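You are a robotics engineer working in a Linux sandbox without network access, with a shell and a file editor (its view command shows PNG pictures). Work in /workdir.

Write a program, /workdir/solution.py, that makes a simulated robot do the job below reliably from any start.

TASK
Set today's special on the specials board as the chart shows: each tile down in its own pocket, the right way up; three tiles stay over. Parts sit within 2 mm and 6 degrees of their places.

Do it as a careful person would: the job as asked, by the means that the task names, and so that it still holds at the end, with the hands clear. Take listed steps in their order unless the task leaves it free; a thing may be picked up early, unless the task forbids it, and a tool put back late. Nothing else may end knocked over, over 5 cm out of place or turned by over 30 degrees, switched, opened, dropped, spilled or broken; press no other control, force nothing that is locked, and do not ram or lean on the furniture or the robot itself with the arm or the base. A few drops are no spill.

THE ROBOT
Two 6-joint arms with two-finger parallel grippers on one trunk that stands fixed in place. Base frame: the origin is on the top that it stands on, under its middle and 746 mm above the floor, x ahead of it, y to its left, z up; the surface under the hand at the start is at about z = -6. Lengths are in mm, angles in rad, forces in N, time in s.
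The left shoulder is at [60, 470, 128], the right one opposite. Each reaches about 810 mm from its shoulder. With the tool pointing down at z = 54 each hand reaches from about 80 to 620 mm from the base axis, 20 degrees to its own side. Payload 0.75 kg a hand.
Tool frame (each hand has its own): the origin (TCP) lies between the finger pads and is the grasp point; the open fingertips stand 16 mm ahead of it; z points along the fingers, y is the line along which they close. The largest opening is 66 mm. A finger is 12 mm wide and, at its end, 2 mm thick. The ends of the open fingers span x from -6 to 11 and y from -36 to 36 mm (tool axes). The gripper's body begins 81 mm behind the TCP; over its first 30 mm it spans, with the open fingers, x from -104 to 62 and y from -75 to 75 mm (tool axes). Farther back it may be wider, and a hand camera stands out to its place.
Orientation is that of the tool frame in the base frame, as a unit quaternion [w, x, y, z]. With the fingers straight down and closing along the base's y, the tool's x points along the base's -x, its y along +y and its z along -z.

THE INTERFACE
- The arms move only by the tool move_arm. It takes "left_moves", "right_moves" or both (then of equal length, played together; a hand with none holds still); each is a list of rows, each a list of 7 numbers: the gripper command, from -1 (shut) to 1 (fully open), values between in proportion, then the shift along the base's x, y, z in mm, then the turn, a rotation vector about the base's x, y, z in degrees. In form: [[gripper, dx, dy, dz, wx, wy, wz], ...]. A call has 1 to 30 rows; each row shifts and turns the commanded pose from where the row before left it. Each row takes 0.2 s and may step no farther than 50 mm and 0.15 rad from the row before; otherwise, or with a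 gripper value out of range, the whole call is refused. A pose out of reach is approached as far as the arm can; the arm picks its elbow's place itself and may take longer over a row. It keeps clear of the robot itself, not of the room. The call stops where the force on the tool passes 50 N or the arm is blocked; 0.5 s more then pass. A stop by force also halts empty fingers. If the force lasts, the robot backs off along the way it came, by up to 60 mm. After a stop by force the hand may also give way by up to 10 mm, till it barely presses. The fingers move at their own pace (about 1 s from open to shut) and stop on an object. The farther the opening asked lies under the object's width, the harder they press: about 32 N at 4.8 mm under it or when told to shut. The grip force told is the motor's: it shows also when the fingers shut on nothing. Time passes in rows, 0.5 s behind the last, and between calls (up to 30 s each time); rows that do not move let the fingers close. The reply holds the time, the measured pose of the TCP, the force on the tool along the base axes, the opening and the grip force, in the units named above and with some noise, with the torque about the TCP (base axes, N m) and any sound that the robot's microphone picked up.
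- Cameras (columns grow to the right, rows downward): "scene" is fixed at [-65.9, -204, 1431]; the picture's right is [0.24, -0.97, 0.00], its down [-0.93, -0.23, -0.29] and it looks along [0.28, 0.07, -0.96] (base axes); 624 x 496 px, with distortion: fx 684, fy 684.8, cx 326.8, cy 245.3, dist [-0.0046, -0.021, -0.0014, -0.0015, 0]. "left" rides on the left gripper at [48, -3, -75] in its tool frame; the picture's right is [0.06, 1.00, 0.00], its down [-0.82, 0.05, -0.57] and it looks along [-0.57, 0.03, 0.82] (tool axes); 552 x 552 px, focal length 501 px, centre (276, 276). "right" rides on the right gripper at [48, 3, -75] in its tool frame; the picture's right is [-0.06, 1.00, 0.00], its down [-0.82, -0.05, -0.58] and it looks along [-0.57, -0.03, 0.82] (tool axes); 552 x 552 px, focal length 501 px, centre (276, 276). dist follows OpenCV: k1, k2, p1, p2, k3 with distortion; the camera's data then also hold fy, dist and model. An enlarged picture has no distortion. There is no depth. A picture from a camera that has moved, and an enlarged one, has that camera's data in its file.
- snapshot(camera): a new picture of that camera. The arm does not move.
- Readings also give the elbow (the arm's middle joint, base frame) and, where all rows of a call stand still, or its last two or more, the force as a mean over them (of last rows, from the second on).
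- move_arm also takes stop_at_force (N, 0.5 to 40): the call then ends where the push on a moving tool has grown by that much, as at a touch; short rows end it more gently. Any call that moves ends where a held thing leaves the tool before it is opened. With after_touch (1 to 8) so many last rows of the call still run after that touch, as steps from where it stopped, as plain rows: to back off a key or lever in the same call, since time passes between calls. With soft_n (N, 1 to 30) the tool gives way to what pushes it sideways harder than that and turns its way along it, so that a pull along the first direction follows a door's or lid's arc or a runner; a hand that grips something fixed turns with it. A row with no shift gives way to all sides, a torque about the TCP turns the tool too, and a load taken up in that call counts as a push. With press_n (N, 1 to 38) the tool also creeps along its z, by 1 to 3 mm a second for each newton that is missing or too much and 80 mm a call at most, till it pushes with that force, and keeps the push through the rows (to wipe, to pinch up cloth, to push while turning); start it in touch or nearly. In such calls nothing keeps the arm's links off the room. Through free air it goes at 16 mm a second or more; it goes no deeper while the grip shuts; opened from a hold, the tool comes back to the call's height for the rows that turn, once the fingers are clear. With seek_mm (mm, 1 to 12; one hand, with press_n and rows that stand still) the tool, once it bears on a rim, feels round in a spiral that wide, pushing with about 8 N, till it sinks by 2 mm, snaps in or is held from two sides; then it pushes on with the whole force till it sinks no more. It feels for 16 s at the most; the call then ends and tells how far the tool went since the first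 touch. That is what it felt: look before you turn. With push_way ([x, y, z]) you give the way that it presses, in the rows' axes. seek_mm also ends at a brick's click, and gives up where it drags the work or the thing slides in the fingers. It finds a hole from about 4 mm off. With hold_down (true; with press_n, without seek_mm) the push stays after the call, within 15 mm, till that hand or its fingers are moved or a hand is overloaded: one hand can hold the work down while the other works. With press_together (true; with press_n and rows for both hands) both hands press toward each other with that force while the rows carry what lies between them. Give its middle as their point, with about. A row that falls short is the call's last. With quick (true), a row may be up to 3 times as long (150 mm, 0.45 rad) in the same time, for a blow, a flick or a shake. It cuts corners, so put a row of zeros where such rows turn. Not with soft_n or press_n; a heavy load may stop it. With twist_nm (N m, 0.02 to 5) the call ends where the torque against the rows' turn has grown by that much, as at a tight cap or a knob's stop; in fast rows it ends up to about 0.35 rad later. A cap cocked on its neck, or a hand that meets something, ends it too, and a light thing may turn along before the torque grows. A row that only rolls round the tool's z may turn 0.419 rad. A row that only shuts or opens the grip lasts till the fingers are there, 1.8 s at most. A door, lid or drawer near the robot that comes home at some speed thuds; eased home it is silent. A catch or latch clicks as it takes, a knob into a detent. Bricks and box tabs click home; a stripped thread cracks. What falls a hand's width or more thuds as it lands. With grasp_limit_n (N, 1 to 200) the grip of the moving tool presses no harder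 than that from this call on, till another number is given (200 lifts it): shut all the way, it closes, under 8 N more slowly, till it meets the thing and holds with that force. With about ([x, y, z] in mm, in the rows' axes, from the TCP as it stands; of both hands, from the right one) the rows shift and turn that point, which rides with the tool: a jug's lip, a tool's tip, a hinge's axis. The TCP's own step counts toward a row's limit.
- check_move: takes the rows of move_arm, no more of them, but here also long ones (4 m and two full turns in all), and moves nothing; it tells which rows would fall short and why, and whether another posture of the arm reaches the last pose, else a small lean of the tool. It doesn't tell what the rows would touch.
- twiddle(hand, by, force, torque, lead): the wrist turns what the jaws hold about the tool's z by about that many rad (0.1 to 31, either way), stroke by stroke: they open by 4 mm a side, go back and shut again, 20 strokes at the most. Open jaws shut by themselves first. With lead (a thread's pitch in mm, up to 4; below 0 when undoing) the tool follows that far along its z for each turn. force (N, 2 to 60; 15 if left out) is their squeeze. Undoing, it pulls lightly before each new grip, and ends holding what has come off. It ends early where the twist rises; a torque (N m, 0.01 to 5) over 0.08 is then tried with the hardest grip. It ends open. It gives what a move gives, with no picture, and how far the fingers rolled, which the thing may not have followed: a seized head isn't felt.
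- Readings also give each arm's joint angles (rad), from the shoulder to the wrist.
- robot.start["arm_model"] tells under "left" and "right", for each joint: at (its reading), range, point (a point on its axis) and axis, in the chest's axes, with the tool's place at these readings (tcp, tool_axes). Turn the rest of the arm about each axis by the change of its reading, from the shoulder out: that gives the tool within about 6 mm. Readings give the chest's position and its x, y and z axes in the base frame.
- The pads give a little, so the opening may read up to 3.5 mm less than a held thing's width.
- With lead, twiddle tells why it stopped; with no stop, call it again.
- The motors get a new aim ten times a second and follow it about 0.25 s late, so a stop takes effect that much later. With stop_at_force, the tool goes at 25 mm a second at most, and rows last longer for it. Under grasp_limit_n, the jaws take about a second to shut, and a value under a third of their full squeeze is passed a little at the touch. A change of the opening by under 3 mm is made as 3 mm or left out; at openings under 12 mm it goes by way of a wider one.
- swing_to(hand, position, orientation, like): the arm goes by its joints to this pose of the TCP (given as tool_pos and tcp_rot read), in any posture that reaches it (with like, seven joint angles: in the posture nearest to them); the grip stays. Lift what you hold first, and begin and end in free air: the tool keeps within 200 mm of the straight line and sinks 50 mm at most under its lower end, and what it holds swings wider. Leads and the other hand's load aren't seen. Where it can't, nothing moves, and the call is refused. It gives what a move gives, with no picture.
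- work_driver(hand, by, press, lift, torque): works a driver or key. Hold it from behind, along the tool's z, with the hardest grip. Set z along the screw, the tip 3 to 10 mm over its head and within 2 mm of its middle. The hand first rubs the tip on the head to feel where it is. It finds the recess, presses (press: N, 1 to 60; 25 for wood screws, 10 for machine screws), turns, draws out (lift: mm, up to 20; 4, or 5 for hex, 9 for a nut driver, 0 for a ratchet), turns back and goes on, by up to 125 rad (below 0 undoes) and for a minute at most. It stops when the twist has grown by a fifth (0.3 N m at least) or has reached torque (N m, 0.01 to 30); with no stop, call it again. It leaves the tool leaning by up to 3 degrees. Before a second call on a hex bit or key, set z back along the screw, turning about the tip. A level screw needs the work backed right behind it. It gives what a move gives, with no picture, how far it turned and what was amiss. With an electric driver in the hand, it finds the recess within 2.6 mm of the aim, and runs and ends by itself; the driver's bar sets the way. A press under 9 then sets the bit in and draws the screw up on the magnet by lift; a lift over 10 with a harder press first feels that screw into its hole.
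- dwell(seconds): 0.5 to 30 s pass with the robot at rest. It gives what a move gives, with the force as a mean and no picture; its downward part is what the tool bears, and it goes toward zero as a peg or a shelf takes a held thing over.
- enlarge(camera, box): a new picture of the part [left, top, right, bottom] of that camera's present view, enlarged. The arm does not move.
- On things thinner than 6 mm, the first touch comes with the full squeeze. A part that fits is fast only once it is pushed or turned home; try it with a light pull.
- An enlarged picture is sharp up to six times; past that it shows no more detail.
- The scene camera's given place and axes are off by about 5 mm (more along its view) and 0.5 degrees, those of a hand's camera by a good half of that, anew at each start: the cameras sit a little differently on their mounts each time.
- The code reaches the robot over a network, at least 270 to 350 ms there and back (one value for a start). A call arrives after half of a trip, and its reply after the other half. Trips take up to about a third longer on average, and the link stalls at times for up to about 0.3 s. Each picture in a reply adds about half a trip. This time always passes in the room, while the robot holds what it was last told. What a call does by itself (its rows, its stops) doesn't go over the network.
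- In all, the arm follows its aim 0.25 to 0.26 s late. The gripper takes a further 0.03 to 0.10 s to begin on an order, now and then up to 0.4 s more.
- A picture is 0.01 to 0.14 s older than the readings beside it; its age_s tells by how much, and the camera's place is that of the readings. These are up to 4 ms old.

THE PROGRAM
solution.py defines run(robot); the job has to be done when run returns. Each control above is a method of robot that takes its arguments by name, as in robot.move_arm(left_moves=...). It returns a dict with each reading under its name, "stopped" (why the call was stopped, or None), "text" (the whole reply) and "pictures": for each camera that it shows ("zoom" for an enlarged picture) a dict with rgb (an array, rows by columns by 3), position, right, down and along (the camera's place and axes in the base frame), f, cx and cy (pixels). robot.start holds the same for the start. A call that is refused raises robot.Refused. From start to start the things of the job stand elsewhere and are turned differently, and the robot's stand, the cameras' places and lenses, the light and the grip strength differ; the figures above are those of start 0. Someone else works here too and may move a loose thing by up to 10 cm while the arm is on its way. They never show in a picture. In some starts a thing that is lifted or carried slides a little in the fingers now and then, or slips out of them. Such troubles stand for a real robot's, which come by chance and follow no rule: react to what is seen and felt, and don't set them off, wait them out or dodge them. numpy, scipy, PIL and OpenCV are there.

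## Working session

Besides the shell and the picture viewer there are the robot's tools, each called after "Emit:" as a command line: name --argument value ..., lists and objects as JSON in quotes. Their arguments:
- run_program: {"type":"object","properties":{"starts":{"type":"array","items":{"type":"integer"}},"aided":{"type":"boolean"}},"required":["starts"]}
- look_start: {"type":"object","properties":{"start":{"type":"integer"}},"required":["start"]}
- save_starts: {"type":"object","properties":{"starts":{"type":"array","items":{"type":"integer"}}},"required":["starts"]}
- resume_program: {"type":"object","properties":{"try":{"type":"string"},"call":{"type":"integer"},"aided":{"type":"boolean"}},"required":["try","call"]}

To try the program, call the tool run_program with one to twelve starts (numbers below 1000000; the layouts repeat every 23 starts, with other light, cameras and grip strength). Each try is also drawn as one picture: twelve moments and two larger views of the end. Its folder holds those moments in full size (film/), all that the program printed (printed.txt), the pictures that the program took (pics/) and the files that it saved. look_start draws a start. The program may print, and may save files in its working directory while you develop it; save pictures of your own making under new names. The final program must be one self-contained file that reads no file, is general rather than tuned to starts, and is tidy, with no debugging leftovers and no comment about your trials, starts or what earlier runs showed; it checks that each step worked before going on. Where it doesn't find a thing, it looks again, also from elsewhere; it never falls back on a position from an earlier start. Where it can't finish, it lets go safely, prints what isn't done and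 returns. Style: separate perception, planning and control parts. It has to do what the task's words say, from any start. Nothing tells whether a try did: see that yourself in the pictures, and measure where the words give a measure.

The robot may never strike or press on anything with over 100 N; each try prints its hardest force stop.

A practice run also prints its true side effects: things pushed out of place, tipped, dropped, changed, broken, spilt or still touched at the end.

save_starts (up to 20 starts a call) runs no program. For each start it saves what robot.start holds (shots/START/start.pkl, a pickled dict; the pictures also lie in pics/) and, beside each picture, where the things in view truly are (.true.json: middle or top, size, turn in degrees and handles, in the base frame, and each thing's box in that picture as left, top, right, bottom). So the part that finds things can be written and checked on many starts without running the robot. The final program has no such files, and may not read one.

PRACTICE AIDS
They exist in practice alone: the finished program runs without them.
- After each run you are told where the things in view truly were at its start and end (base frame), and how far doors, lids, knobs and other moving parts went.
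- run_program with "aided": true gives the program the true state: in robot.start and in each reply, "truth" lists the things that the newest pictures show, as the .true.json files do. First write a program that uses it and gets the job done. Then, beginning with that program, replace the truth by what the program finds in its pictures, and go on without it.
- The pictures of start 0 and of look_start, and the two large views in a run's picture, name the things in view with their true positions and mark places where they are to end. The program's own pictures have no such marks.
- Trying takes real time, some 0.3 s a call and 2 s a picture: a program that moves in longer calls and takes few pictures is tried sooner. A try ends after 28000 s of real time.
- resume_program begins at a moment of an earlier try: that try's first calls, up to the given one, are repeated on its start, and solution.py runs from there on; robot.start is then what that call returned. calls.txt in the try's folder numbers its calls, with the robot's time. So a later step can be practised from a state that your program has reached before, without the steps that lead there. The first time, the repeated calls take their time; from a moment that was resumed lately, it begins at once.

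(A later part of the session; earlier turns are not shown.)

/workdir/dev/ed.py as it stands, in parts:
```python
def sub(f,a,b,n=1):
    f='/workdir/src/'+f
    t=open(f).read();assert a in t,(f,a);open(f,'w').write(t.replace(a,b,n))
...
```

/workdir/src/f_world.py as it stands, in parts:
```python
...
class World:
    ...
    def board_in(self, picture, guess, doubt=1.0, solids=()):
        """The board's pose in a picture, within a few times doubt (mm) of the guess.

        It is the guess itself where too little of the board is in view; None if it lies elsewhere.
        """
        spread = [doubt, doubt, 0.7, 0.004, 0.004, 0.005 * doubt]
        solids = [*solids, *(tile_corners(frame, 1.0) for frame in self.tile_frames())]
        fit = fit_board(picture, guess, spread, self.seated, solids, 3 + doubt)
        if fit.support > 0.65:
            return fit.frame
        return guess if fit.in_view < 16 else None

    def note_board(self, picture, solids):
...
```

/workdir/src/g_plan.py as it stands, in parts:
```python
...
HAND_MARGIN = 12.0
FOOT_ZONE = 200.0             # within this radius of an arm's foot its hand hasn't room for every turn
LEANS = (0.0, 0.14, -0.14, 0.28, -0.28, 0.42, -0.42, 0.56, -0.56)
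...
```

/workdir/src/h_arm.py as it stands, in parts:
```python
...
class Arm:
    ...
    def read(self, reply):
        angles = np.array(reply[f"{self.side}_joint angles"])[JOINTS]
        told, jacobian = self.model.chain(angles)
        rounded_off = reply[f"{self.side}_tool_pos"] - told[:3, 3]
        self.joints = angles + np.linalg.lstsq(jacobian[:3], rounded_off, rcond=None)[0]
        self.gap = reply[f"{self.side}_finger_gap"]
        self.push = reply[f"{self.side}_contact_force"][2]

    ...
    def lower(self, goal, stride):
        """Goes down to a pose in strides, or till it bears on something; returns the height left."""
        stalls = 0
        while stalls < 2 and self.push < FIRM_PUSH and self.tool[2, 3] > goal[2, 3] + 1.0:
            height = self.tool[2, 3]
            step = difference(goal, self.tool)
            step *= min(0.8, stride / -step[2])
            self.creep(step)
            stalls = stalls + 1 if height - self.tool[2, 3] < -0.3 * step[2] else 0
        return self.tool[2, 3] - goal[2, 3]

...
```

```bash
cd /workdir && cat > /tmp/w3.py <<'EOF'
exec(open('/workdir/dev/ed.py').read())
sub('g_plan.py',"# within this radius of an arm's foot its hand hasn't room for every turn","# this near to its arm's foot a hand hasn't room for every turn")
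sub('h_arm.py','"""Goes down to a pose in strides, or till it bears on something; returns the height left."""','"""Goes down in strides, to a pose or onto something; returns the height that is left."""')
sub('f_world.py','''        if fit.support > 0.65:
            self.board = fit.frame
        return self.board is fit.frame
''','''        if fit.support < 0.65:
            return False
        self.board = fit.frame
        return True
''')
EOF
python /tmp/w3.py; awk 'length>100' src/*.py; python dev/build.py dev/inject2.py; grep -n -i "trial\|debug\|start [0-9]\|run [0-9]\|TODO" src/*.py; cat dev/inject.py
```

```text
2133 lines

# ---------------- development only: made-up troubles, to exercise the recovery paths
_rng=np.random.default_rng();_I=dict(carry=0,drop=0,take=0,ins=0)
MOST_MISHAPS=40
_co=Job.carry_over
def _carry(self,place):
    _I['carry']+=1;_I['drop']=_I['carry']%4==2 and _I['carry']<28
    try: return _co(self,place)
    finally: _I['drop']=0
Job.carry_over=_carry
_play=Arm.play
def _play2(self,steps):
    if _I['drop'] and len(steps)>4:
        _I['drop']=0;k=min(len(steps),int(_rng.uniform(0.1,1.3)*len(steps))+1,24);o=self.opening;key=self.side+'_moves'
        stop=_rng.random()<0.7
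        rows=self.rows(steps[:k]+[np.zeros(6)]*5)[key]
        for r in rows[max(k-1,0):k+2]: r[0]=2*(self.gap+7)/OPEN-1
        self.read(self.robot.move_arm(**{key:rows}));_p('INJECT drop',k,len(steps),stop,_s(self.tool))
        if stop: raise Mishap('made-up slip')
        steps=steps[k:]
    return _play(self,steps)
Arm.play=_play2
_take=Job.take
def _take2(self,tile,cell):
    _I['take']+=1
    if _I['take'] in (4,15):
        a=_rng.uniform(0,7);tile.frame=nudged(tile.frame,np.r_[95*np.cos(a),95*np.sin(a),0,0,0,.5]);_p('INJECT tile')
    return _take(self,tile,cell)
Job.take=_take2
_ins=Job.insert
def _ins2(self,cell):
    _I['ins']+=1
    if _I['ins'] in (5,13):
        a=_rng.uniform(0,7);r=_rng.choice([12,40,70]);old=self.world.board;self.world.board=nudged(old,np.r_[r*np.cos(a),r*np.sin(a),0,0,0,_rng.normal()*.08])
        if self.can_seat(cell): _p('INJECT board',r,a)
        else: self.world.board=old;_I['ins']-=1
    return _ins(self,cell)
Job.insert=_ins2
_cp=Job.chart_pictures
Job.chart_pictures=lambda self:itertools.chain(itertools.islice(_cp(self),3,None),_cp(self))
```

Emit:
run_program --starts '[9200,9201,9204,9208,9213,9215,9217,9221]' --aided true

```text
start 9200: the program ran to its end; ended at 1319 s after 885 calls; force stops 0; side effects: none; picture: runs/023_start9200/film.png
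truly, at the start (base frame, mm): specials board middle [370.0, -24.0, 4.0], turned -88.0 degrees; letter tile middle [258.0, 358.0, 12.0], turned 150.0 degrees; letter tile middle [294.0, -235.0, 12.0], turned -6.0 degrees; letter tile middle [531.0, -346.0, 12.0], turned -26.0 degrees; letter tile middle [322.0, 178.0, 12.0], turned -128.0 degrees; letter tile middle [415.0, 201.0, 12.0], turned 35.0 degrees; letter tile middle [176.0, 252.0, 8.0], turned 30.0 degrees; letter tile middle [300.0, -329.0, 12.0], turned -98.0 degrees; letter tile middle [580.0, -434.0, 7.0], turned 57.0 degrees; letter tile middle [194.0, 145.0, 8.0], turned 65.0 degrees; letter tile middle [392.0, -313.0, 12.0], turned -89.0 degrees; price tile middle [312.0, -501.0, 2.0], turned 32.0 degrees; price tile middle [538.0, -267.0, 12.0], turned -29.0 degrees; price tile middle [354.0, 297.0, 12.0], turned -172.0 degrees; spare letter tile middle [389.0, -225.0, 12.0], turned -87.0 degrees; tile board middle [354.0, 294.0, -1.0], turned -91.0 degrees
truly, at the end (base frame, mm): specials board middle [370.0, -24.0, 4.0], turned -88.0 degrees; letter tile middle [408.0, 78.0, 17.0], turned -88.0 degrees; letter tile middle [410.0, 38.0, 17.0], turned -88.0 degrees; letter tile middle [411.0, -2.0, 17.0], turned -88.0 degrees; letter tile middle [413.0, -42.0, 17.0], turned -88.0 degrees; letter tile middle [415.0, -81.0, 17.0], turned -88.0 degrees; letter tile middle [348.0, 35.0, 17.0], turned -88.0 degrees; letter tile middle [347.0, 75.0, 17.0], turned -88.0 degrees; letter tile middle [416.0, -122.0, 17.0], turned -88.0 degrees; letter tile middle [351.0, -44.0, 17.0], turned -88.0 degrees; letter tile middle [352.0, -85.0, 17.0], turned -89.0 degrees; letter tile middle [353.0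, -125.0, 17.0], turned -88.0 degrees; price tile middle [286.0, 33.0, 17.0], turned -88.0 degrees; price tile middle [287.0, -6.0, 17.0], turned -88.0 degrees; price tile middle [288.0, -46.0, 17.0], turned -88.0 degrees; price tile middle [291.0, -86.0, 17.0], turned -88.0 degrees
The board is set as the chart shows.

start 9201: the program ran to its end; ended at 1457 s after 945 calls; force stops 0; side effects: none; picture: runs/023_start9201/film.png
truly, at the start (base frame, mm): specials board middle [372.0, 24.0, 1.0], turned -102.0 degrees; letter tile middle [288.0, 424.0, 9.0], turned 89.0 degrees; letter tile middle [509.0, 377.0, 9.0], turned 79.0 degrees; letter tile middle [253.0, -203.0, 9.0], turned -15.0 degrees; letter tile middle [439.0, -325.0, 9.0], turned 155.0 degrees; letter tile middle [391.0, 274.0, 9.0], turned 6.0 degrees; letter tile middle [559.0, 269.0, 9.0], turned 173.0 degrees; letter tile middle [282.0, 357.0, 9.0], turned -101.0 degrees; letter tile middle [217.0, -284.0, 9.0], turned -93.0 degrees; letter tile middle [421.0, -393.0, 9.0], turned 85.0 degrees; letter tile middle [330.0, 287.0, 9.0], turned 128.0 degrees; letter tile middle [337.0, -295.0, 9.0], turned -98.0 degrees; price tile middle [147.0, -298.0, -1.0], turned -96.0 degrees; price tile middle [445.0, -182.0, 9.0], turned -98.0 degrees; price tile middle [575.0, 492.0, -1.0], turned 150.0 degrees; spare letter tile middle [349.0, -207.0, 9.0], turned -96.0 degrees
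truly, at the end (base frame, mm): specials board middle [372.0, 24.0, 1.0], turned -102.0 degrees; letter tile middle [434.0, 113.0, 14.0], turned -102.0 degrees; letter tile middle [402.0, -42.0, 14.0], turned -102.0 degrees; letter tile middle [417.0, 35.0, 14.0], turned -102.0 degrees; letter tile middle [410.0, -4.0, 14.0], turned -102.0 degrees; letter tile middle [426.0, 75.0, 14.0], turned -102.0 degrees; letter tile middle [366.0, 88.0, 14.0], turned -102.0 degrees; letter tile middle [374.0, 126.0, 14.0], turned -102.0 degrees; letter tile middle [393.0, -82.0, 14.0], turned -102.0 degrees; letter tile middle [348.0, 9.0, 14.0], turned -102.0 degrees; letter tile middle [341.0, -30.0, 14.0], turned -102.0 degrees; letter tile middle [333.0, -69.0, 14.0], turned -102.0 degrees; price tile middle [305.0, 100.0, 14.0], turned -102.0 degrees; price tile middle [296.0, 60.0, 14.0], turned -102.0 degrees; price tile middle [288.0, 22.0, 14.0], turned -101.0 degrees; price tile middle [280.0, -17.0, 14.0], turned -102.0 degrees
The board is set as the chart shows.

start 9204: the program ran to its end; ended at 1280 s after 817 calls; force stops 0; side effects: none; picture: runs/023_start9204/film.png
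truly, at the start (base frame, mm): specials board middle [401.0, 31.0, 6.0], turned -102.0 degrees; letter tile middle [351.0, 483.0, 14.0], turned -122.0 degrees; letter tile middle [593.0, 330.0, 11.0], turned -73.0 degrees; letter tile middle [233.0, -178.0, 14.0], turned -14.0 degrees; letter tile middle [450.0, -284.0, 14.0], turned 30.0 degrees; letter tile middle [432.0, 284.0, 14.0], turned 20.0 degrees; letter tile middle [515.0, 237.0, 14.0], turned -103.0 degrees; letter tile middle [328.0, 376.0, 14.0], turned -97.0 degrees; letter tile middle [223.0, -256.0, 14.0], turned 84.0 degrees; letter tile middle [357.0, 266.0, 14.0], turned -138.0 degrees; letter tile middle [317.0, -269.0, 14.0], turned -97.0 degrees; price tile middle [181.0, -327.0, 14.0], turned -39.0 degrees; price tile middle [454.0, -174.0, 14.0], turned 15.0 degrees; price tile middle [513.0, 511.0, 13.0], turned 124.0 degrees; price tile middle [423.0, 373.0, 14.0], turned -174.0 degrees; spare letter tile middle [328.0, -181.0, 14.0], turned -96.0 degrees
truly, at the end (base frame, mm): specials board middle [401.0, 31.0, 6.0], turned -102.0 degrees; letter tile middle [463.0, 121.0, 19.0], turned -102.0 degrees; letter tile middle [429.0, -36.0, 19.0], turned -101.0 degrees; letter tile middle [446.0, 42.0, 19.0], turned -102.0 degrees; letter tile middle [438.0, 4.0, 19.0], turned -102.0 degrees; letter tile middle [454.0, 81.0, 19.0], turned -102.0 degrees; letter tile middle [394.0, 94.0, 19.0], turned -102.0 degrees; letter tile middle [403.0, 134.0, 19.0], turned -102.0 degrees; letter tile middle [422.0, -75.0, 19.0], turned -102.0 degrees; letter tile middle [377.0, 16.0, 19.0], turned -102.0 degrees; letter tile middle [370.0, -23.0, 19.0], turned -102.0 degrees; letter tile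 middle [361.0, -63.0, 19.0], turned -102.0 degrees; price tile middle [333.0, 107.0, 19.0], turned -102.0 degrees; price tile middle [325.0, 68.0, 19.0], turned -102.0 degrees; price tile middle [317.0, 29.0, 19.0], turned -102.0 degrees; price tile middle [308.0, -10.0, 19.0], turned -102.0 degrees
The board is set as the chart shows.

start 9208: the program ran to its end; ended at 1036 s after 681 calls; force stops 0; side effects: none; picture: runs/023_start9208/film.png
truly, at the start (base frame, mm): specials board middle [405.0, -70.0, 9.0], turned -98.0 degrees; letter tile middle [469.0, 224.0, 17.0], turned -103.0 degrees; letter tile middle [261.0, -303.0, 17.0], turned -12.0 degrees; letter tile middle [450.0, -424.0, 17.0], turned -136.0 degrees; letter tile middle [312.0, 176.0, 17.0], turned 167.0 degrees; letter tile middle [468.0, 167.0, 17.0], turned 118.0 degrees; letter tile middle [202.0, 269.0, 13.0], turned -22.0 degrees; letter tile middle [159.0, -376.0, 7.0], turned 26.0 degrees; letter tile middle [425.0, -557.0, 13.0], turned -177.0 degrees; letter tile middle [239.0, 57.0, 7.0], turned 61.0 degrees; letter tile middle [348.0, -392.0, 17.0], turned -95.0 degrees; price tile middle [246.0, -434.0, 17.0], turned 106.0 degrees; price tile middle [426.0, -356.0, 17.0], turned -5.0 degrees; price tile middle [451.0, 302.0, 17.0], turned 114.0 degrees; price tile middle [377.0, 246.0, 17.0], turned 179.0 degrees; spare price tile middle [341.0, -480.0, 17.0], turned 80.0 degrees
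truly, at the end (base frame, mm): specials board middle [405.0, -70.0, 9.0], turned -97.0 degrees; letter tile middle [459.0, 24.0, 22.0], turned -97.0 degrees; letter tile middle [438.0, -135.0, 22.0], turned -97.0 degrees; letter tile middle [448.0, -56.0, 22.0], turned -97.0 degrees; letter tile middle [443.0, -96.0, 22.0], turned -97.0 degrees; letter tile middle [455.0, -16.0, 22.0], turned -98.0 degrees; letter tile middle [393.0, -8.0, 22.0], turned -97.0 degrees; letter tile middle [398.0, 32.0, 22.0], turned -97.0 degrees; letter tile middle [433.0, -175.0, 22.0], turned -97.0 degrees; letter tile middle [383.0, -87.0, 22.0], turned -97.0 degrees; letter tile middle [377.0, -127.0, 22.0], turned -98.0 degrees; letter tile middle [371.0, -167.0, 22.0], turned -97.0 degrees; price tile middle [332.0, -1.0, 22.0], turned -97.0 degrees; price tile middle [326.0, -40.0, 22.0], turned -97.0 degrees; price tile middle [320.0, -80.0, 22.0], turned -97.0 degrees; price tile middle [316.0, -119.0, 22.0], turned -97.0 degrees
The board is set as the chart shows.

start 9213: the program ran to its end; ended at 1178 s after 785 calls; force stops 0; side effects: none; picture: runs/023_start9213/film.png
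truly, at the start (base frame, mm): specials board middle [364.0, 52.0, 3.0], turned -94.0 degrees; letter tile middle [249.0, 506.0, 11.0], turned 138.0 degrees; letter tile middle [494.0, 382.0, 11.0], turned -97.0 degrees; letter tile middle [263.0, -165.0, 11.0], turned -11.0 degrees; letter tile middle [504.0, -248.0, 11.0], turned 177.0 degrees; letter tile middle [372.0, 302.0, 11.0], turned 35.0 degrees; letter tile middle [450.0, 254.0, 11.0], turned 22.0 degrees; letter tile middle [224.0, 397.0, 6.0], turned -174.0 degrees; letter tile middle [286.0, -300.0, 11.0], turned 35.0 degrees; letter tile middle [403.0, -392.0, 11.0], turned 85.0 degrees; letter tile middle [293.0, 356.0, 11.0], turned 116.0 degrees; letter tile middle [353.0, -252.0, 11.0], turned -94.0 degrees; price tile middle [239.0, -434.0, 1.0], turned 132.0 degrees; price tile middle [431.0, -167.0, 11.0], turned -45.0 degrees; price tile middle [479.0, 448.0, 11.0], turned 22.0 degrees; price tile middle [400.0, 395.0, 11.0], turned -175.0 degrees
truly, at the end (base frame, mm): specials board middle [366.0, 51.0, 3.0], turned -94.0 degrees; letter tile middle [416.0, 148.0, 16.0], turned -94.0 degrees; letter tile middle [413.0, 107.0, 16.0], turned -94.0 degrees; letter tile middle [409.0, 68.0, 16.0], turned -94.0 degrees; letter tile middle [407.0, 28.0, 16.0], turned -95.0 degrees; letter tile middle [404.0, -12.0, 16.0], turned -94.0 degrees; letter tile middle [351.0, 113.0, 16.0], turned -94.0 degrees; letter tile middle [354.0, 152.0, 16.0], turned -94.0 degrees; letter tile middle [401.0, -52.0, 16.0], turned -94.0 degrees; letter tile middle [344.0, 33.0, 16.0], turned -94.0 degrees; letter tile middle [341.0, -7.0, 16.0], turned -94.0 degrees; letter tile middle [338.0, -47.0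, 16.0], turned -95.0 degrees; price tile middle [289.0, 117.0, 16.0], turned -95.0 degrees; price tile middle [285.0, 77.0, 16.0], turned -94.0 degrees; price tile middle [283.0, 37.0, 16.0], turned -94.0 degrees; price tile middle [279.0, -2.0, 16.0], turned -94.0 degrees
The board is set as the chart shows.

start 9215: the program ran to its end; ended at 1301 s after 860 calls; force stops 0; side effects: none; picture: runs/023_start9215/film.png
truly, at the start (base frame, mm): specials board middle [388.0, 44.0, 3.0], turned -81.0 degrees; letter tile middle [201.0, 496.0, 11.0], turned 28.0 degrees; letter tile middle [463.0, 376.0, 11.0], turned -84.0 degrees; letter tile middle [327.0, -224.0, 11.0], turned -6.0 degrees; letter tile middle [574.0, -233.0, 11.0], turned -157.0 degrees; letter tile middle [368.0, 298.0, 11.0], turned 154.0 degrees; letter tile middle [189.0, 394.0, 11.0], turned -165.0 degrees; letter tile middle [287.0, -290.0, 11.0], turned -147.0 degrees; letter tile middle [516.0, -319.0, 11.0], turned 61.0 degrees; letter tile middle [210.0, 298.0, 11.0], turned 101.0 degrees; letter tile middle [424.0, -303.0, 11.0], turned -89.0 degrees; price tile middle [326.0, -438.0, 11.0], turned 132.0 degrees; price tile middle [517.0, -171.0, 11.0], turned -88.0 degrees; price tile middle [440.0, 496.0, 11.0], turned 168.0 degrees; price tile middle [331.0, 380.0, 11.0], turned -173.0 degrees; spare letter tile middle [422.0, -214.0, 11.0], turned -88.0 degrees
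truly, at the end (base frame, mm): specials board middle [388.0, 44.0, 3.0], turned -81.0 degrees; letter tile middle [415.0, 149.0, 16.0], turned -82.0 degrees; letter tile middle [439.0, -10.0, 16.0], turned -81.0 degrees; letter tile middle [427.0, 70.0, 16.0], turned -82.0 degrees; letter tile middle [433.0, 30.0, 16.0], turned -81.0 degrees; letter tile middle [420.0, 110.0, 16.0], turned -81.0 degrees; letter tile middle [359.0, 100.0, 16.0], turned -81.0 degrees; letter tile middle [354.0, 139.0, 16.0], turned -81.0 degrees; letter tile middle [445.0, -49.0, 16.0], turned -81.0 degrees; letter tile middle [372.0, 21.0, 16.0], turned -81.0 degrees; letter tile middle [378.0, -19.0, 16.0], turned -81.0 degrees; letter tile middle [384.0, -58.0, 16.0], turned -82.0 degrees; price tile middle [304.0, 50.0, 16.0], turned -81.0 degrees; price tile middle [310.0, 11.0, 16.0], turned -81.0 degrees; price tile middle [316.0, -28.0, 16.0], turned -81.0 degrees; tile board middle [330.0, 378.0, -2.0], turned -92.0 degrees
The board is set as the chart shows.

start 9217: the program ran to its end; ended at 1348 s after 882 calls; force stops 0; side effects: none; picture: runs/023_start9217/film.png
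truly, at the start (base frame, mm): specials board middle [398.0, 22.0, 6.0], turned -95.0 degrees; letter tile middle [383.0, 393.0, 14.0], turned 86.0 degrees; letter tile middle [519.0, 308.0, 14.0], turned -110.0 degrees; letter tile middle [261.0, -212.0, 14.0], turned -17.0 degrees; letter tile middle [414.0, -334.0, 14.0], turned -140.0 degrees; letter tile middle [432.0, 219.0, 14.0], turned 136.0 degrees; letter tile middle [506.0, 211.0, 14.0], turned 48.0 degrees; letter tile middle [244.0, 367.0, 4.0], turned -118.0 degrees; letter tile middle [292.0, -278.0, 14.0], turned -21.0 degrees; letter tile middle [404.0, -454.0, 14.0], turned 51.0 degrees; letter tile middle [352.0, 249.0, 14.0], turned 73.0 degrees; letter tile middle [342.0, -307.0, 14.0], turned -100.0 degrees; price tile middle [148.0, -294.0, 4.0], turned 0.0 degrees; price tile middle [472.0, -206.0, 14.0], turned 89.0 degrees; price tile middle [567.0, 432.0, 14.0], turned 122.0 degrees; price tile middle [433.0, 347.0, 14.0], turned 178.0 degrees
truly, at the end (base frame, mm): specials board middle [397.0, 22.0, 6.0], turned -95.0 degrees; letter tile middle [448.0, 119.0, 19.0], turned -94.0 degrees; letter tile middle [444.0, 78.0, 19.0], turned -95.0 degrees; letter tile middle [440.0, 39.0, 19.0], turned -95.0 degrees; letter tile middle [438.0, -1.0, 19.0], turned -95.0 degrees; letter tile middle [435.0, -41.0, 19.0], turned -95.0 degrees; letter tile middle [383.0, 84.0, 19.0], turned -95.0 degrees; letter tile middle [386.0, 124.0, 19.0], turned -95.0 degrees; letter tile middle [431.0, -81.0, 19.0], turned -95.0 degrees; letter tile middle [375.0, 4.0, 19.0], turned -95.0 degrees; letter tile middle [373.0, -36.0, 19.0], turned -95.0 degrees; letter tile middle [370.0, -75.0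, 19.0], turned -95.0 degrees; price tile middle [320.0, 89.0, 19.0], turned -95.0 degrees; price tile middle [317.0, 48.0, 19.0], turned -95.0 degrees; price tile middle [315.0, 8.0, 19.0], turned -95.0 degrees; price tile middle [311.0, -31.0, 19.0], turned -95.0 degrees
The board is set as the chart shows.

start 9221: the program ran to its end; ended at 2254 s after 1302 calls; force stops 0; side effects: none; picture: runs/023_start9221/film.png
truly, at the start (base frame, mm): specials board middle [419.0, -23.0, 7.0], turned -93.0 degrees; letter tile middle [297.0, 355.0, 15.0], turned -54.0 degrees; letter tile middle [573.0, 295.0, 11.0], turned 39.0 degrees; letter tile middle [240.0, -303.0, 15.0], turned 1.0 degrees; letter tile middle [464.0, -359.0, 15.0], turned -141.0 degrees; letter tile middle [396.0, 160.0, 15.0], turned -168.0 degrees; letter tile middle [459.0, 171.0, 15.0], turned -7.0 degrees; letter tile middle [269.0, 288.0, 15.0], turned 103.0 degrees; letter tile middle [251.0, -381.0, 15.0], turned 99.0 degrees; letter tile middle [415.0, -516.0, 10.0], turned -74.0 degrees; letter tile middle [330.0, 197.0, 15.0], turned -151.0 degrees; letter tile middle [345.0, -369.0, 15.0], turned -82.0 degrees; price tile middle [237.0, -504.0, 15.0], turned 165.0 degrees; price tile middle [564.0, -329.0, 5.0], turned 163.0 degrees; price tile middle [537.0, 367.0, 15.0], turned -47.0 degrees; price tile middle [395.0, 282.0, 15.0], turned -176.0 degrees
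truly, at the end (base frame, mm): specials board middle [419.0, -23.0, 7.0], turned -93.0 degrees; letter tile middle [465.0, 75.0, 20.0], turned -92.0 degrees; letter tile middle [465.0, 35.0, 20.0], turned -93.0 degrees; letter tile middle [463.0, -5.0, 20.0], turned -93.0 degrees; letter tile middle [460.0, -45.0, 20.0], turned -92.0 degrees; letter tile middle [395.0, -122.0, 20.0], turned -93.0 degrees; letter tile middle [402.0, 38.0, 20.0], turned -92.0 degrees; letter tile middle [404.0, 78.0, 20.0], turned -92.0 degrees; letter tile middle [457.0, -125.0, 20.0], turned -93.0 degrees; letter tile middle [399.0, -42.0, 20.0], turned -93.0 degrees; letter tile middle [397.0, -82.0, 20.0], turned -93.0 degrees; letter tile middle [459.0, -85.0, 20.0], turned -92.0 degrees; price tile middle [340.0, 41.0, 20.0], turned -93.0 degrees; price tile middle [338.0, 1.0, 20.0], turned -92.0 degrees; price tile middle [336.0, -39.0, 20.0], turned -92.0 degrees; price tile middle [334.0, -80.0, 20.0], turned -93.0 degrees
The board is set as the chart shows.
```

```bash
cd /workdir; cp -r src dev/src_023; for d in runs/023_*; do echo $d $(grep -c turn_over $d/trace.txt) ; grep MISHAP $d/trace.txt | sed 's/.*MISHAP//' | sort | uniq -c | tr '\n' ';'; echo; done; grep -n "MISHAP\|INJECT\|turn_over\|move_tile" runs/023_start9221/trace.txt | cut -c1-130; ls runs/023_start9215/film
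```

```text
runs/023_start9200 8
      5  made-up slip;
runs/023_start9201 12
      5  made-up slip;      1  the fingers don't get down beside a tile;
runs/023_start9204 7
      1  a tile isn't where it was put;      5  made-up slip;
runs/023_start9208 1
      5  made-up slip;
runs/023_start9213 4
      1  a tile isn't where it was;      5  made-up slip;
runs/023_start9215 6
      5  made-up slip;
runs/023_start9217 8
      1  a tile isn't where it was put;      5  made-up slip;
runs/023_start9221 28
     17  a tile isn't where it was;      5  made-up slip;
45:  47   94.4  move_tile <E [391.5 156.9  19.7] h-168.5 t0.0> (0,4)
84:  90  168.4    INJECT drop [248.3 -20.1 100.7] h19.1 t42.4
85:  90  168.4    MISHAP made-up slip
98:  98  187.5  turn_over <#17 [268.6  11.8  21.4] h89.0 t0.5>
113: 109  214.6    MISHAP a tile isn't where it was
129: 120  240.4  turn_over <#17 [269.6  10.7  23.2] h77.2 t9.7>
140: 125  250.2    MISHAP a tile isn't where it was
153: 135  276.9  turn_over <#42 [289.2  10.7  28.5] h178.4 t9.7>
164: 139  285.6    MISHAP a tile isn't where it was
183: 152  316.8  turn_over <#17 [270.9  11.2  14.2] h86.6 t4.8>
198: 163  340.7    MISHAP a tile isn't where it was
205: 169  354.9  turn_over <#17 [268.4  12.5  27.4] h78.2 t15.6>
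220: 176  365.9    MISHAP a tile isn't where it was
227: 181  373.2  turn_over <#17 [267.9  13.1  28.9] h76.7 t11.8>
242: 188  391.6    MISHAP a tile isn't where it was
249: 193  401.2  turn_over <#17 [267.7  13.4  29.4] h78.0 t15.3>
264: 201  424.3    MISHAP a tile isn't where it was
283: 216  461.8  turn_over <#17 [270.5  11.   27.1] h89.7 t6.7>
302: 228  488.6    MISHAP a tile isn't where it was
321: 243  527.5  turn_over <#17 [267.9  11.   22.8] h90.3 t6.3>
332: 249  543.5    MISHAP a tile isn't where it was
351: 264  583.8  turn_over <#17 [272.3  12.2   8.1] h88.4 t2.2>
370: 280  619.6    MISHAP a tile isn't where it was
374: 282  623.7  turn_over <#17 [267.7  11.8  23.4] h-90.7 t32.8>
385: 290  631.7    MISHAP a tile isn't where it was
392: 296  647.1  turn_over <#17 [267.6  13.1  28.1] h77.1 t14.2>
407: 304  665.8    MISHAP a tile isn't where it was
414: 309  673.0  turn_over <#17 [268.2  12.7  28.4] h77.6 t12.6>
429: 316  695.0    MISHAP a tile isn't where it was
448: 330  730.2  turn_over <#17 [270.1  10.9  27.9] h89.8 t7.3>
463: 337  744.3    MISHAP a tile isn't where it was
482: 350  773.7  turn_over <#17 [262.9  10.8  29.5] h88.3 t24.8>
493: 356  781.5    MISHAP a tile isn't where it was
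512: 370  814.6  turn_over <#17 [270.9  10.9  26.3] h89.7 t6.0>
531: 384  848.3    MISHAP a tile isn't where it was
550: 399  887.1  turn_over <#17 [266.5  10.9  26.1] h90.3 t5.9>
565: 409  915.8    MISHAP a tile isn't where it was
584: 425  958.7  turn_over <#17 [268.4  10.9  21.2] h89.9 t4.3>
613: 455 1009.1  turn_over <#17 [228.2 -20.1  13.8] h135.1 t1.6>
638: 482 1051.7  turn_over <#34 [233.9 -21.   29.9] h132.1 t0.6>
663: 509 1089.3  move_tile <U [ 232.6 -313.1   19.7] h0.3 t0.0> (0,2)
701: 540 1127.5  move_tile <B [ 457.6 -363.9   19.7] h-141.2 t0.0> (0,3)
739: 573 1170.2  move_tile <$ [ 229.8 -507.9   19.7] h163.9 t0.0> (2,1)
757: 591 1196.2    INJECT drop [ 265.  -398.2  123. ] h18.2 t38.4
758: 591 1196.2    MISHAP made-up slip
771: 599 1214.7  turn_over <#17 [ 367.  -557.8   11.2] h156.4 t0.9>
796: 624 1261.5  turn_over <#17 [226.6 -87.9  10.7] h87.3 t1.7>
821: 649 1297.7  turn_over <#34 [225.2 -93.8  33.2] h87.5 t0.9>
846: 673 1336.2  move_tile <$! [227.1 -88.8  12.2] h87.0 t2.1> (2,1)
884: 707 1378.3  move_tile <E [ 336.6 -372.4   19.7] h-82.4 t0.0> (0,4)
922: 733 1411.2  move_tile <8 [ 545.7 -346.6   19.7] h164.1 t0.0> (2,2)
960: 764 1461.9  move_tile <R! [ 412.2 -522.4   17.3] h-73.0 t21.3> (1,3)
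979: 780 1491.1    INJECT drop [ 404.4 -356.4  126.1] h74.8 t42.0
980: 780 1491.1    MISHAP made-up slip
990: 786 1503.4  turn_over <#17 [ 414.1 -272.    21.3] h66.5 t1.5>
1015: 813 1542.2  turn_over <#34 [224.5 -91.   29.4] h87.5 t0.6>
1040: 840 1584.5  move_tile <R! [226.7 -88.7  11.6] h87.5 t2.8> (1,3)
1087: 880 1633.7  move_tile <N [ 239.1 -380.8   19.7] h98.7 t0.0> (0,5)
1125: 909 1671.1  move_tile <E! [228.8 -15.2  12.5] h-92.4 t0.1> (1,5)
1163: 939 1706.3  move_tile <Y [325.2 195.1  19.7] h-151.5 t0.0> (1,4)
1182: 955 1738.0    INJECT drop [339.4 166.5 126. ] h1.6 t44.4
1183: 955 1738.0    MISHAP made-up slip
1190: 959 1745.7  turn_over <#17 [319.3 155.1  18.3] h171.4 t1.9>
1215: 987 1789.9  turn_over <#17 [232.5  14.6  11.3] h-3.0 t0.8>
1240:1015 1834.1  turn_over <#34 [229.2  12.2  29.3] h41.8 t0.8>
1265:1042 1881.5  move_tile <Y! [232.2  16.   13.5] h-92.7 t0.3> (1,4)
1303:1073 1920.1  move_tile <0 [390.7 280.6  19.7] h-176.7 t0.0> (2,4)
1341:1103 1964.6  move_tile <E [570.4 290.5  19.7] h42.6 t0.0> (0,1)
1379:1138 2019.2  move_tile <5 [533.6 362.9  19.7] h-46.9 t0.0> (2,3)
1397:1153 2041.9    INJECT drop [368.1  36.4 105.8] h-65.8 t44.3
1398:1153 2041.9    MISHAP made-up slip
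1405:1157 2049.3  move_tile <5 [414.6  15.6  28.8] h82.8 t0.0> (2,3)
1464:1217 2135.8  move_tile <R [294.  359.3  19.7] h-54.0 t0.0> (0,0)
1502:1248 2176.6  move_tile <N [455.7 166.4  19.7] h-7.3 t0.0> (1,1)
1540:1274 2209.5  move_tile <O [266.5 292.6  19.7] h102.9 t0.0> (1,0)
00_0s.png
01_35s.png
02_100s.png
03_147s.png
04_212s.png
05_304s.png
06_471s.png
07_645s.png
08_798s.png
09_944s.png
10_1167s.png
11_1301s.png
```

View /workdir/runs/023_start9215/film.png

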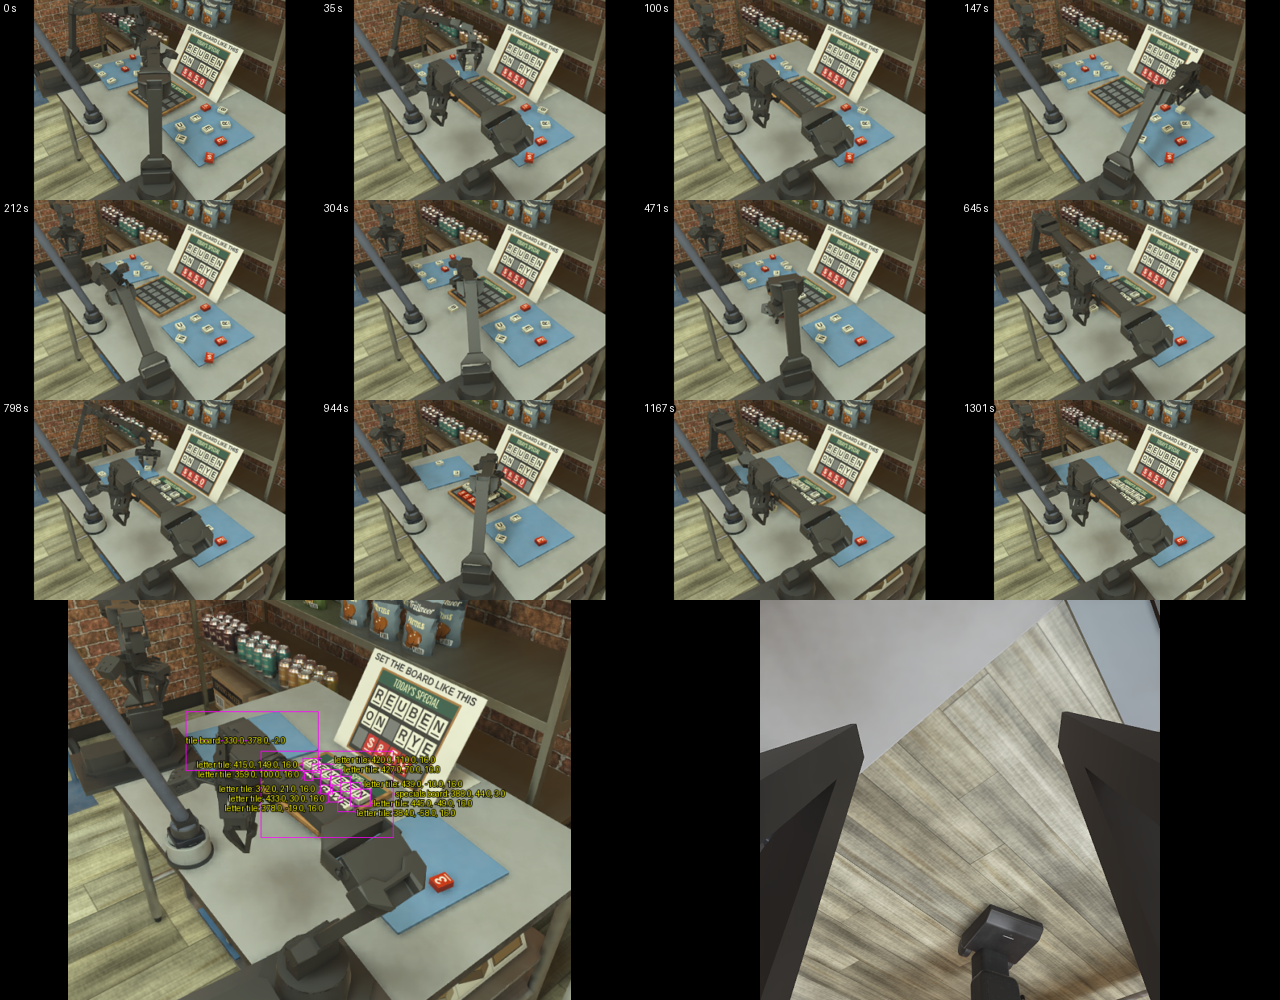

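```bash
cd /workdir && cat dev/pics.py; ls runs/023_start9215/pics | tail -4; tail -12 runs/023_start9215/trace.txt | cut -c1-200; sed -n 98,140p runs/023_start9221/trace.txt | cut -c1-220
```

```text
# python dev/pics.py 009_start0 n1 n2-n3 ... [-c cols] [-s scale]   (numbers as in trace.txt)
exec(open('/workdir/dev/lib.py').read())
a=sys.argv[1:];c=4;s=0.7
if '-c' in a:i=a.index('-c');c=int(a[i+1]);del a[i:i+2]
if '-s' in a:i=a.index('-s');s=float(a[i+1]);del a[i:i+2]
ims=[]
for x in a:
    if 'start' in x: P=loadrun(x)[1];continue
    lo,hi=(map(int,x.split('-')) if '-' in x else (int(x),)*2)
    for n in range(lo,hi+1):
        if n in P:
            im=P[n].rgb.astype(np.uint8);k=552/max(im.shape[:2]);im=cv2.resize(im,None,fx=k,fy=k,interpolation=cv2.INTER_AREA);cv2.putText(im,str(n),(5,25),0,.9,(255,255,0),2);ims.append(im)
sheet(ims,'a.png',min(c,len(ims)),s)
915_left.json
915_left.png
917_left.json
917_left.png
 857 1294.2    is_seated [0] True 5 [ 0.9 -0.7 -1.1 -0.6 -0.4  0.4]
 857 1294.2   check_seat -> True
 857 1294.2   check_seat (2,4)
 857 1294.2    look [321.34 -25.84  25.58] 150.0 (left,left,right) R
 859 1296.4    look -> P
 859 1296.4    note -> (<0! [321.2 -25.7  25.9] h-80.2 t0.4>)
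 859 1296.4    fit_board -> Fit([392.5  46.9  12.8] h-80.4 t0.0 s1.00 n27)
 859 1296.4    is_seated [0] True 0 [-0.5  0.1  0.1  0.3  0.3  0.2]
 859 1296.4   check_seat -> True
 859 1296.4  empty_hand
 859 1296.4  withdraw
 860 1301.1  END real 1143 cpu 88
  98  187.5  turn_over <#17 [268.6  11.8  21.4] h89.0 t0.5>
  98  187.5   take <#17 [268.6  11.8  21.4] h89.0 t0.5> None
  98  187.5    plan_grasp -> G(right [272.4  11.7  27.5] h-1.0 t0.5 w34c0.20)
  98  187.5    look [268.64  11.75  21.37] 170.0 (right) R
 100  190.3    look -> P
 100  190.3     note -> (<#17 [267.1  11.4  25.7] h91.5 t6.9>)
 100  190.3    sight_tile -> <#17 [267.1  11.4  25.7] h91.5 t6.9>
 101  196.2    plan_grasp -> G(left [266.1  28.1  31.6] h90.0 t25.5 w42c0.02)
 104  205.8    settle [1] [ 0.6 -0.9  1.   0.1 -0.3  0.2]
 105  205.8     note -> (<#17 [271.2  11.6  29.3] h86.8 t26.1>)
 105  205.8    sight_tile -> <#17 [271.2  11.6  29.3] h86.8 t26.1>
 105  205.8    plan_grasp -> G(left [271.8  10.7  36.5] h-3.2 t26.1 w34c0.20)
 108  214.6    settle [1] [ 0.9  0.3  1.7  0.1 -0.1 -0.6]
 109  214.6     note -> ()
 109  214.6    sight_tile -> None
 109  214.6    MISHAP a tile isn't where it was
 109  214.6  recover None None 4
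 110  217.2   let_go
 111  219.2    set_opening [1] 58.0 gap 58.0
 111  219.2   look [264.67   9.27  12.85] 320.0
 114  223.8   look -> P
 114  223.8   note -> (<E [ 338.3 -378.2   19.7] h-82.1 t0.0>,<? [ 325.1 -289.2   19.7] h-80.9 t0.0>)
 114  223.8   look [264.67   9.27  12.85] 320.0
 116  228.6   look -> P
 116  228.6   note -> (<N [456.5 169.1  19.7] h-7.3 t0.0>)
 116  228.6   look [334.67   9.27  12.85] 320.0
 118  235.9   look -> P
 118  235.9   note -> (<N [ 241.3 -389.7   19.7] h98.6 t0.0>,<E [ 335.8 -378.2   19.7] h-82.2 t0.0>,<? [ 322.5 -289.3   19.7] h-81.3 t0.0>)
 118  235.9   look [264.67  79.27  12.85] 320.0
 120  240.4   look -> P
 120  240.4   note -> (<#17 [269.6  10.7  23.2] h77.2 t9.7>,<Y [325.4 194.9  19.7] h-151.5 t0.0>)
 120  240.4  turn_over <#17 [269.6  10.7  23.2] h77.2 t9.7>
 120  240.4   take <#17 [269.6  10.7  23.2] h77.2 t9.7> None
 120  240.4    plan_grasp -> G(left [272.5  27.   29.4] h75.0 t25.1 w42c0.19)
 120  240.4    look [269.63  10.73  23.21] 170.0 (left) R
 122  246.5    look -> P
 122  246.5     note -> (<#17 [271.2  11.3  25.4] h88.6 t16.3>)
 122  246.5    sight_tile -> <#17 [271.2  11.3  25.4] h88.6 t16.3>
 122  246.5    plan_grasp -> G(left [270.1  28.2  30.6] h84.5 t30.7 w42c0.13)
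 124  250.2    settle [1] [-0.4  0.7  0.8  0.2  0.   0.2]
 125  250.2     note -> ()
 125  250.2    sight_tile -> None
 125  250.2    MISHAP a tile isn't where it was
```

```bash
cd /workdir && grep -n "inspect" runs/023_start9215/trace.txt; python dev/pics.py 023_start9215 845-859 023_start9221 98-125 -c 4 -s 0.6
```

```text
968: 839 1266.0  inspect
```

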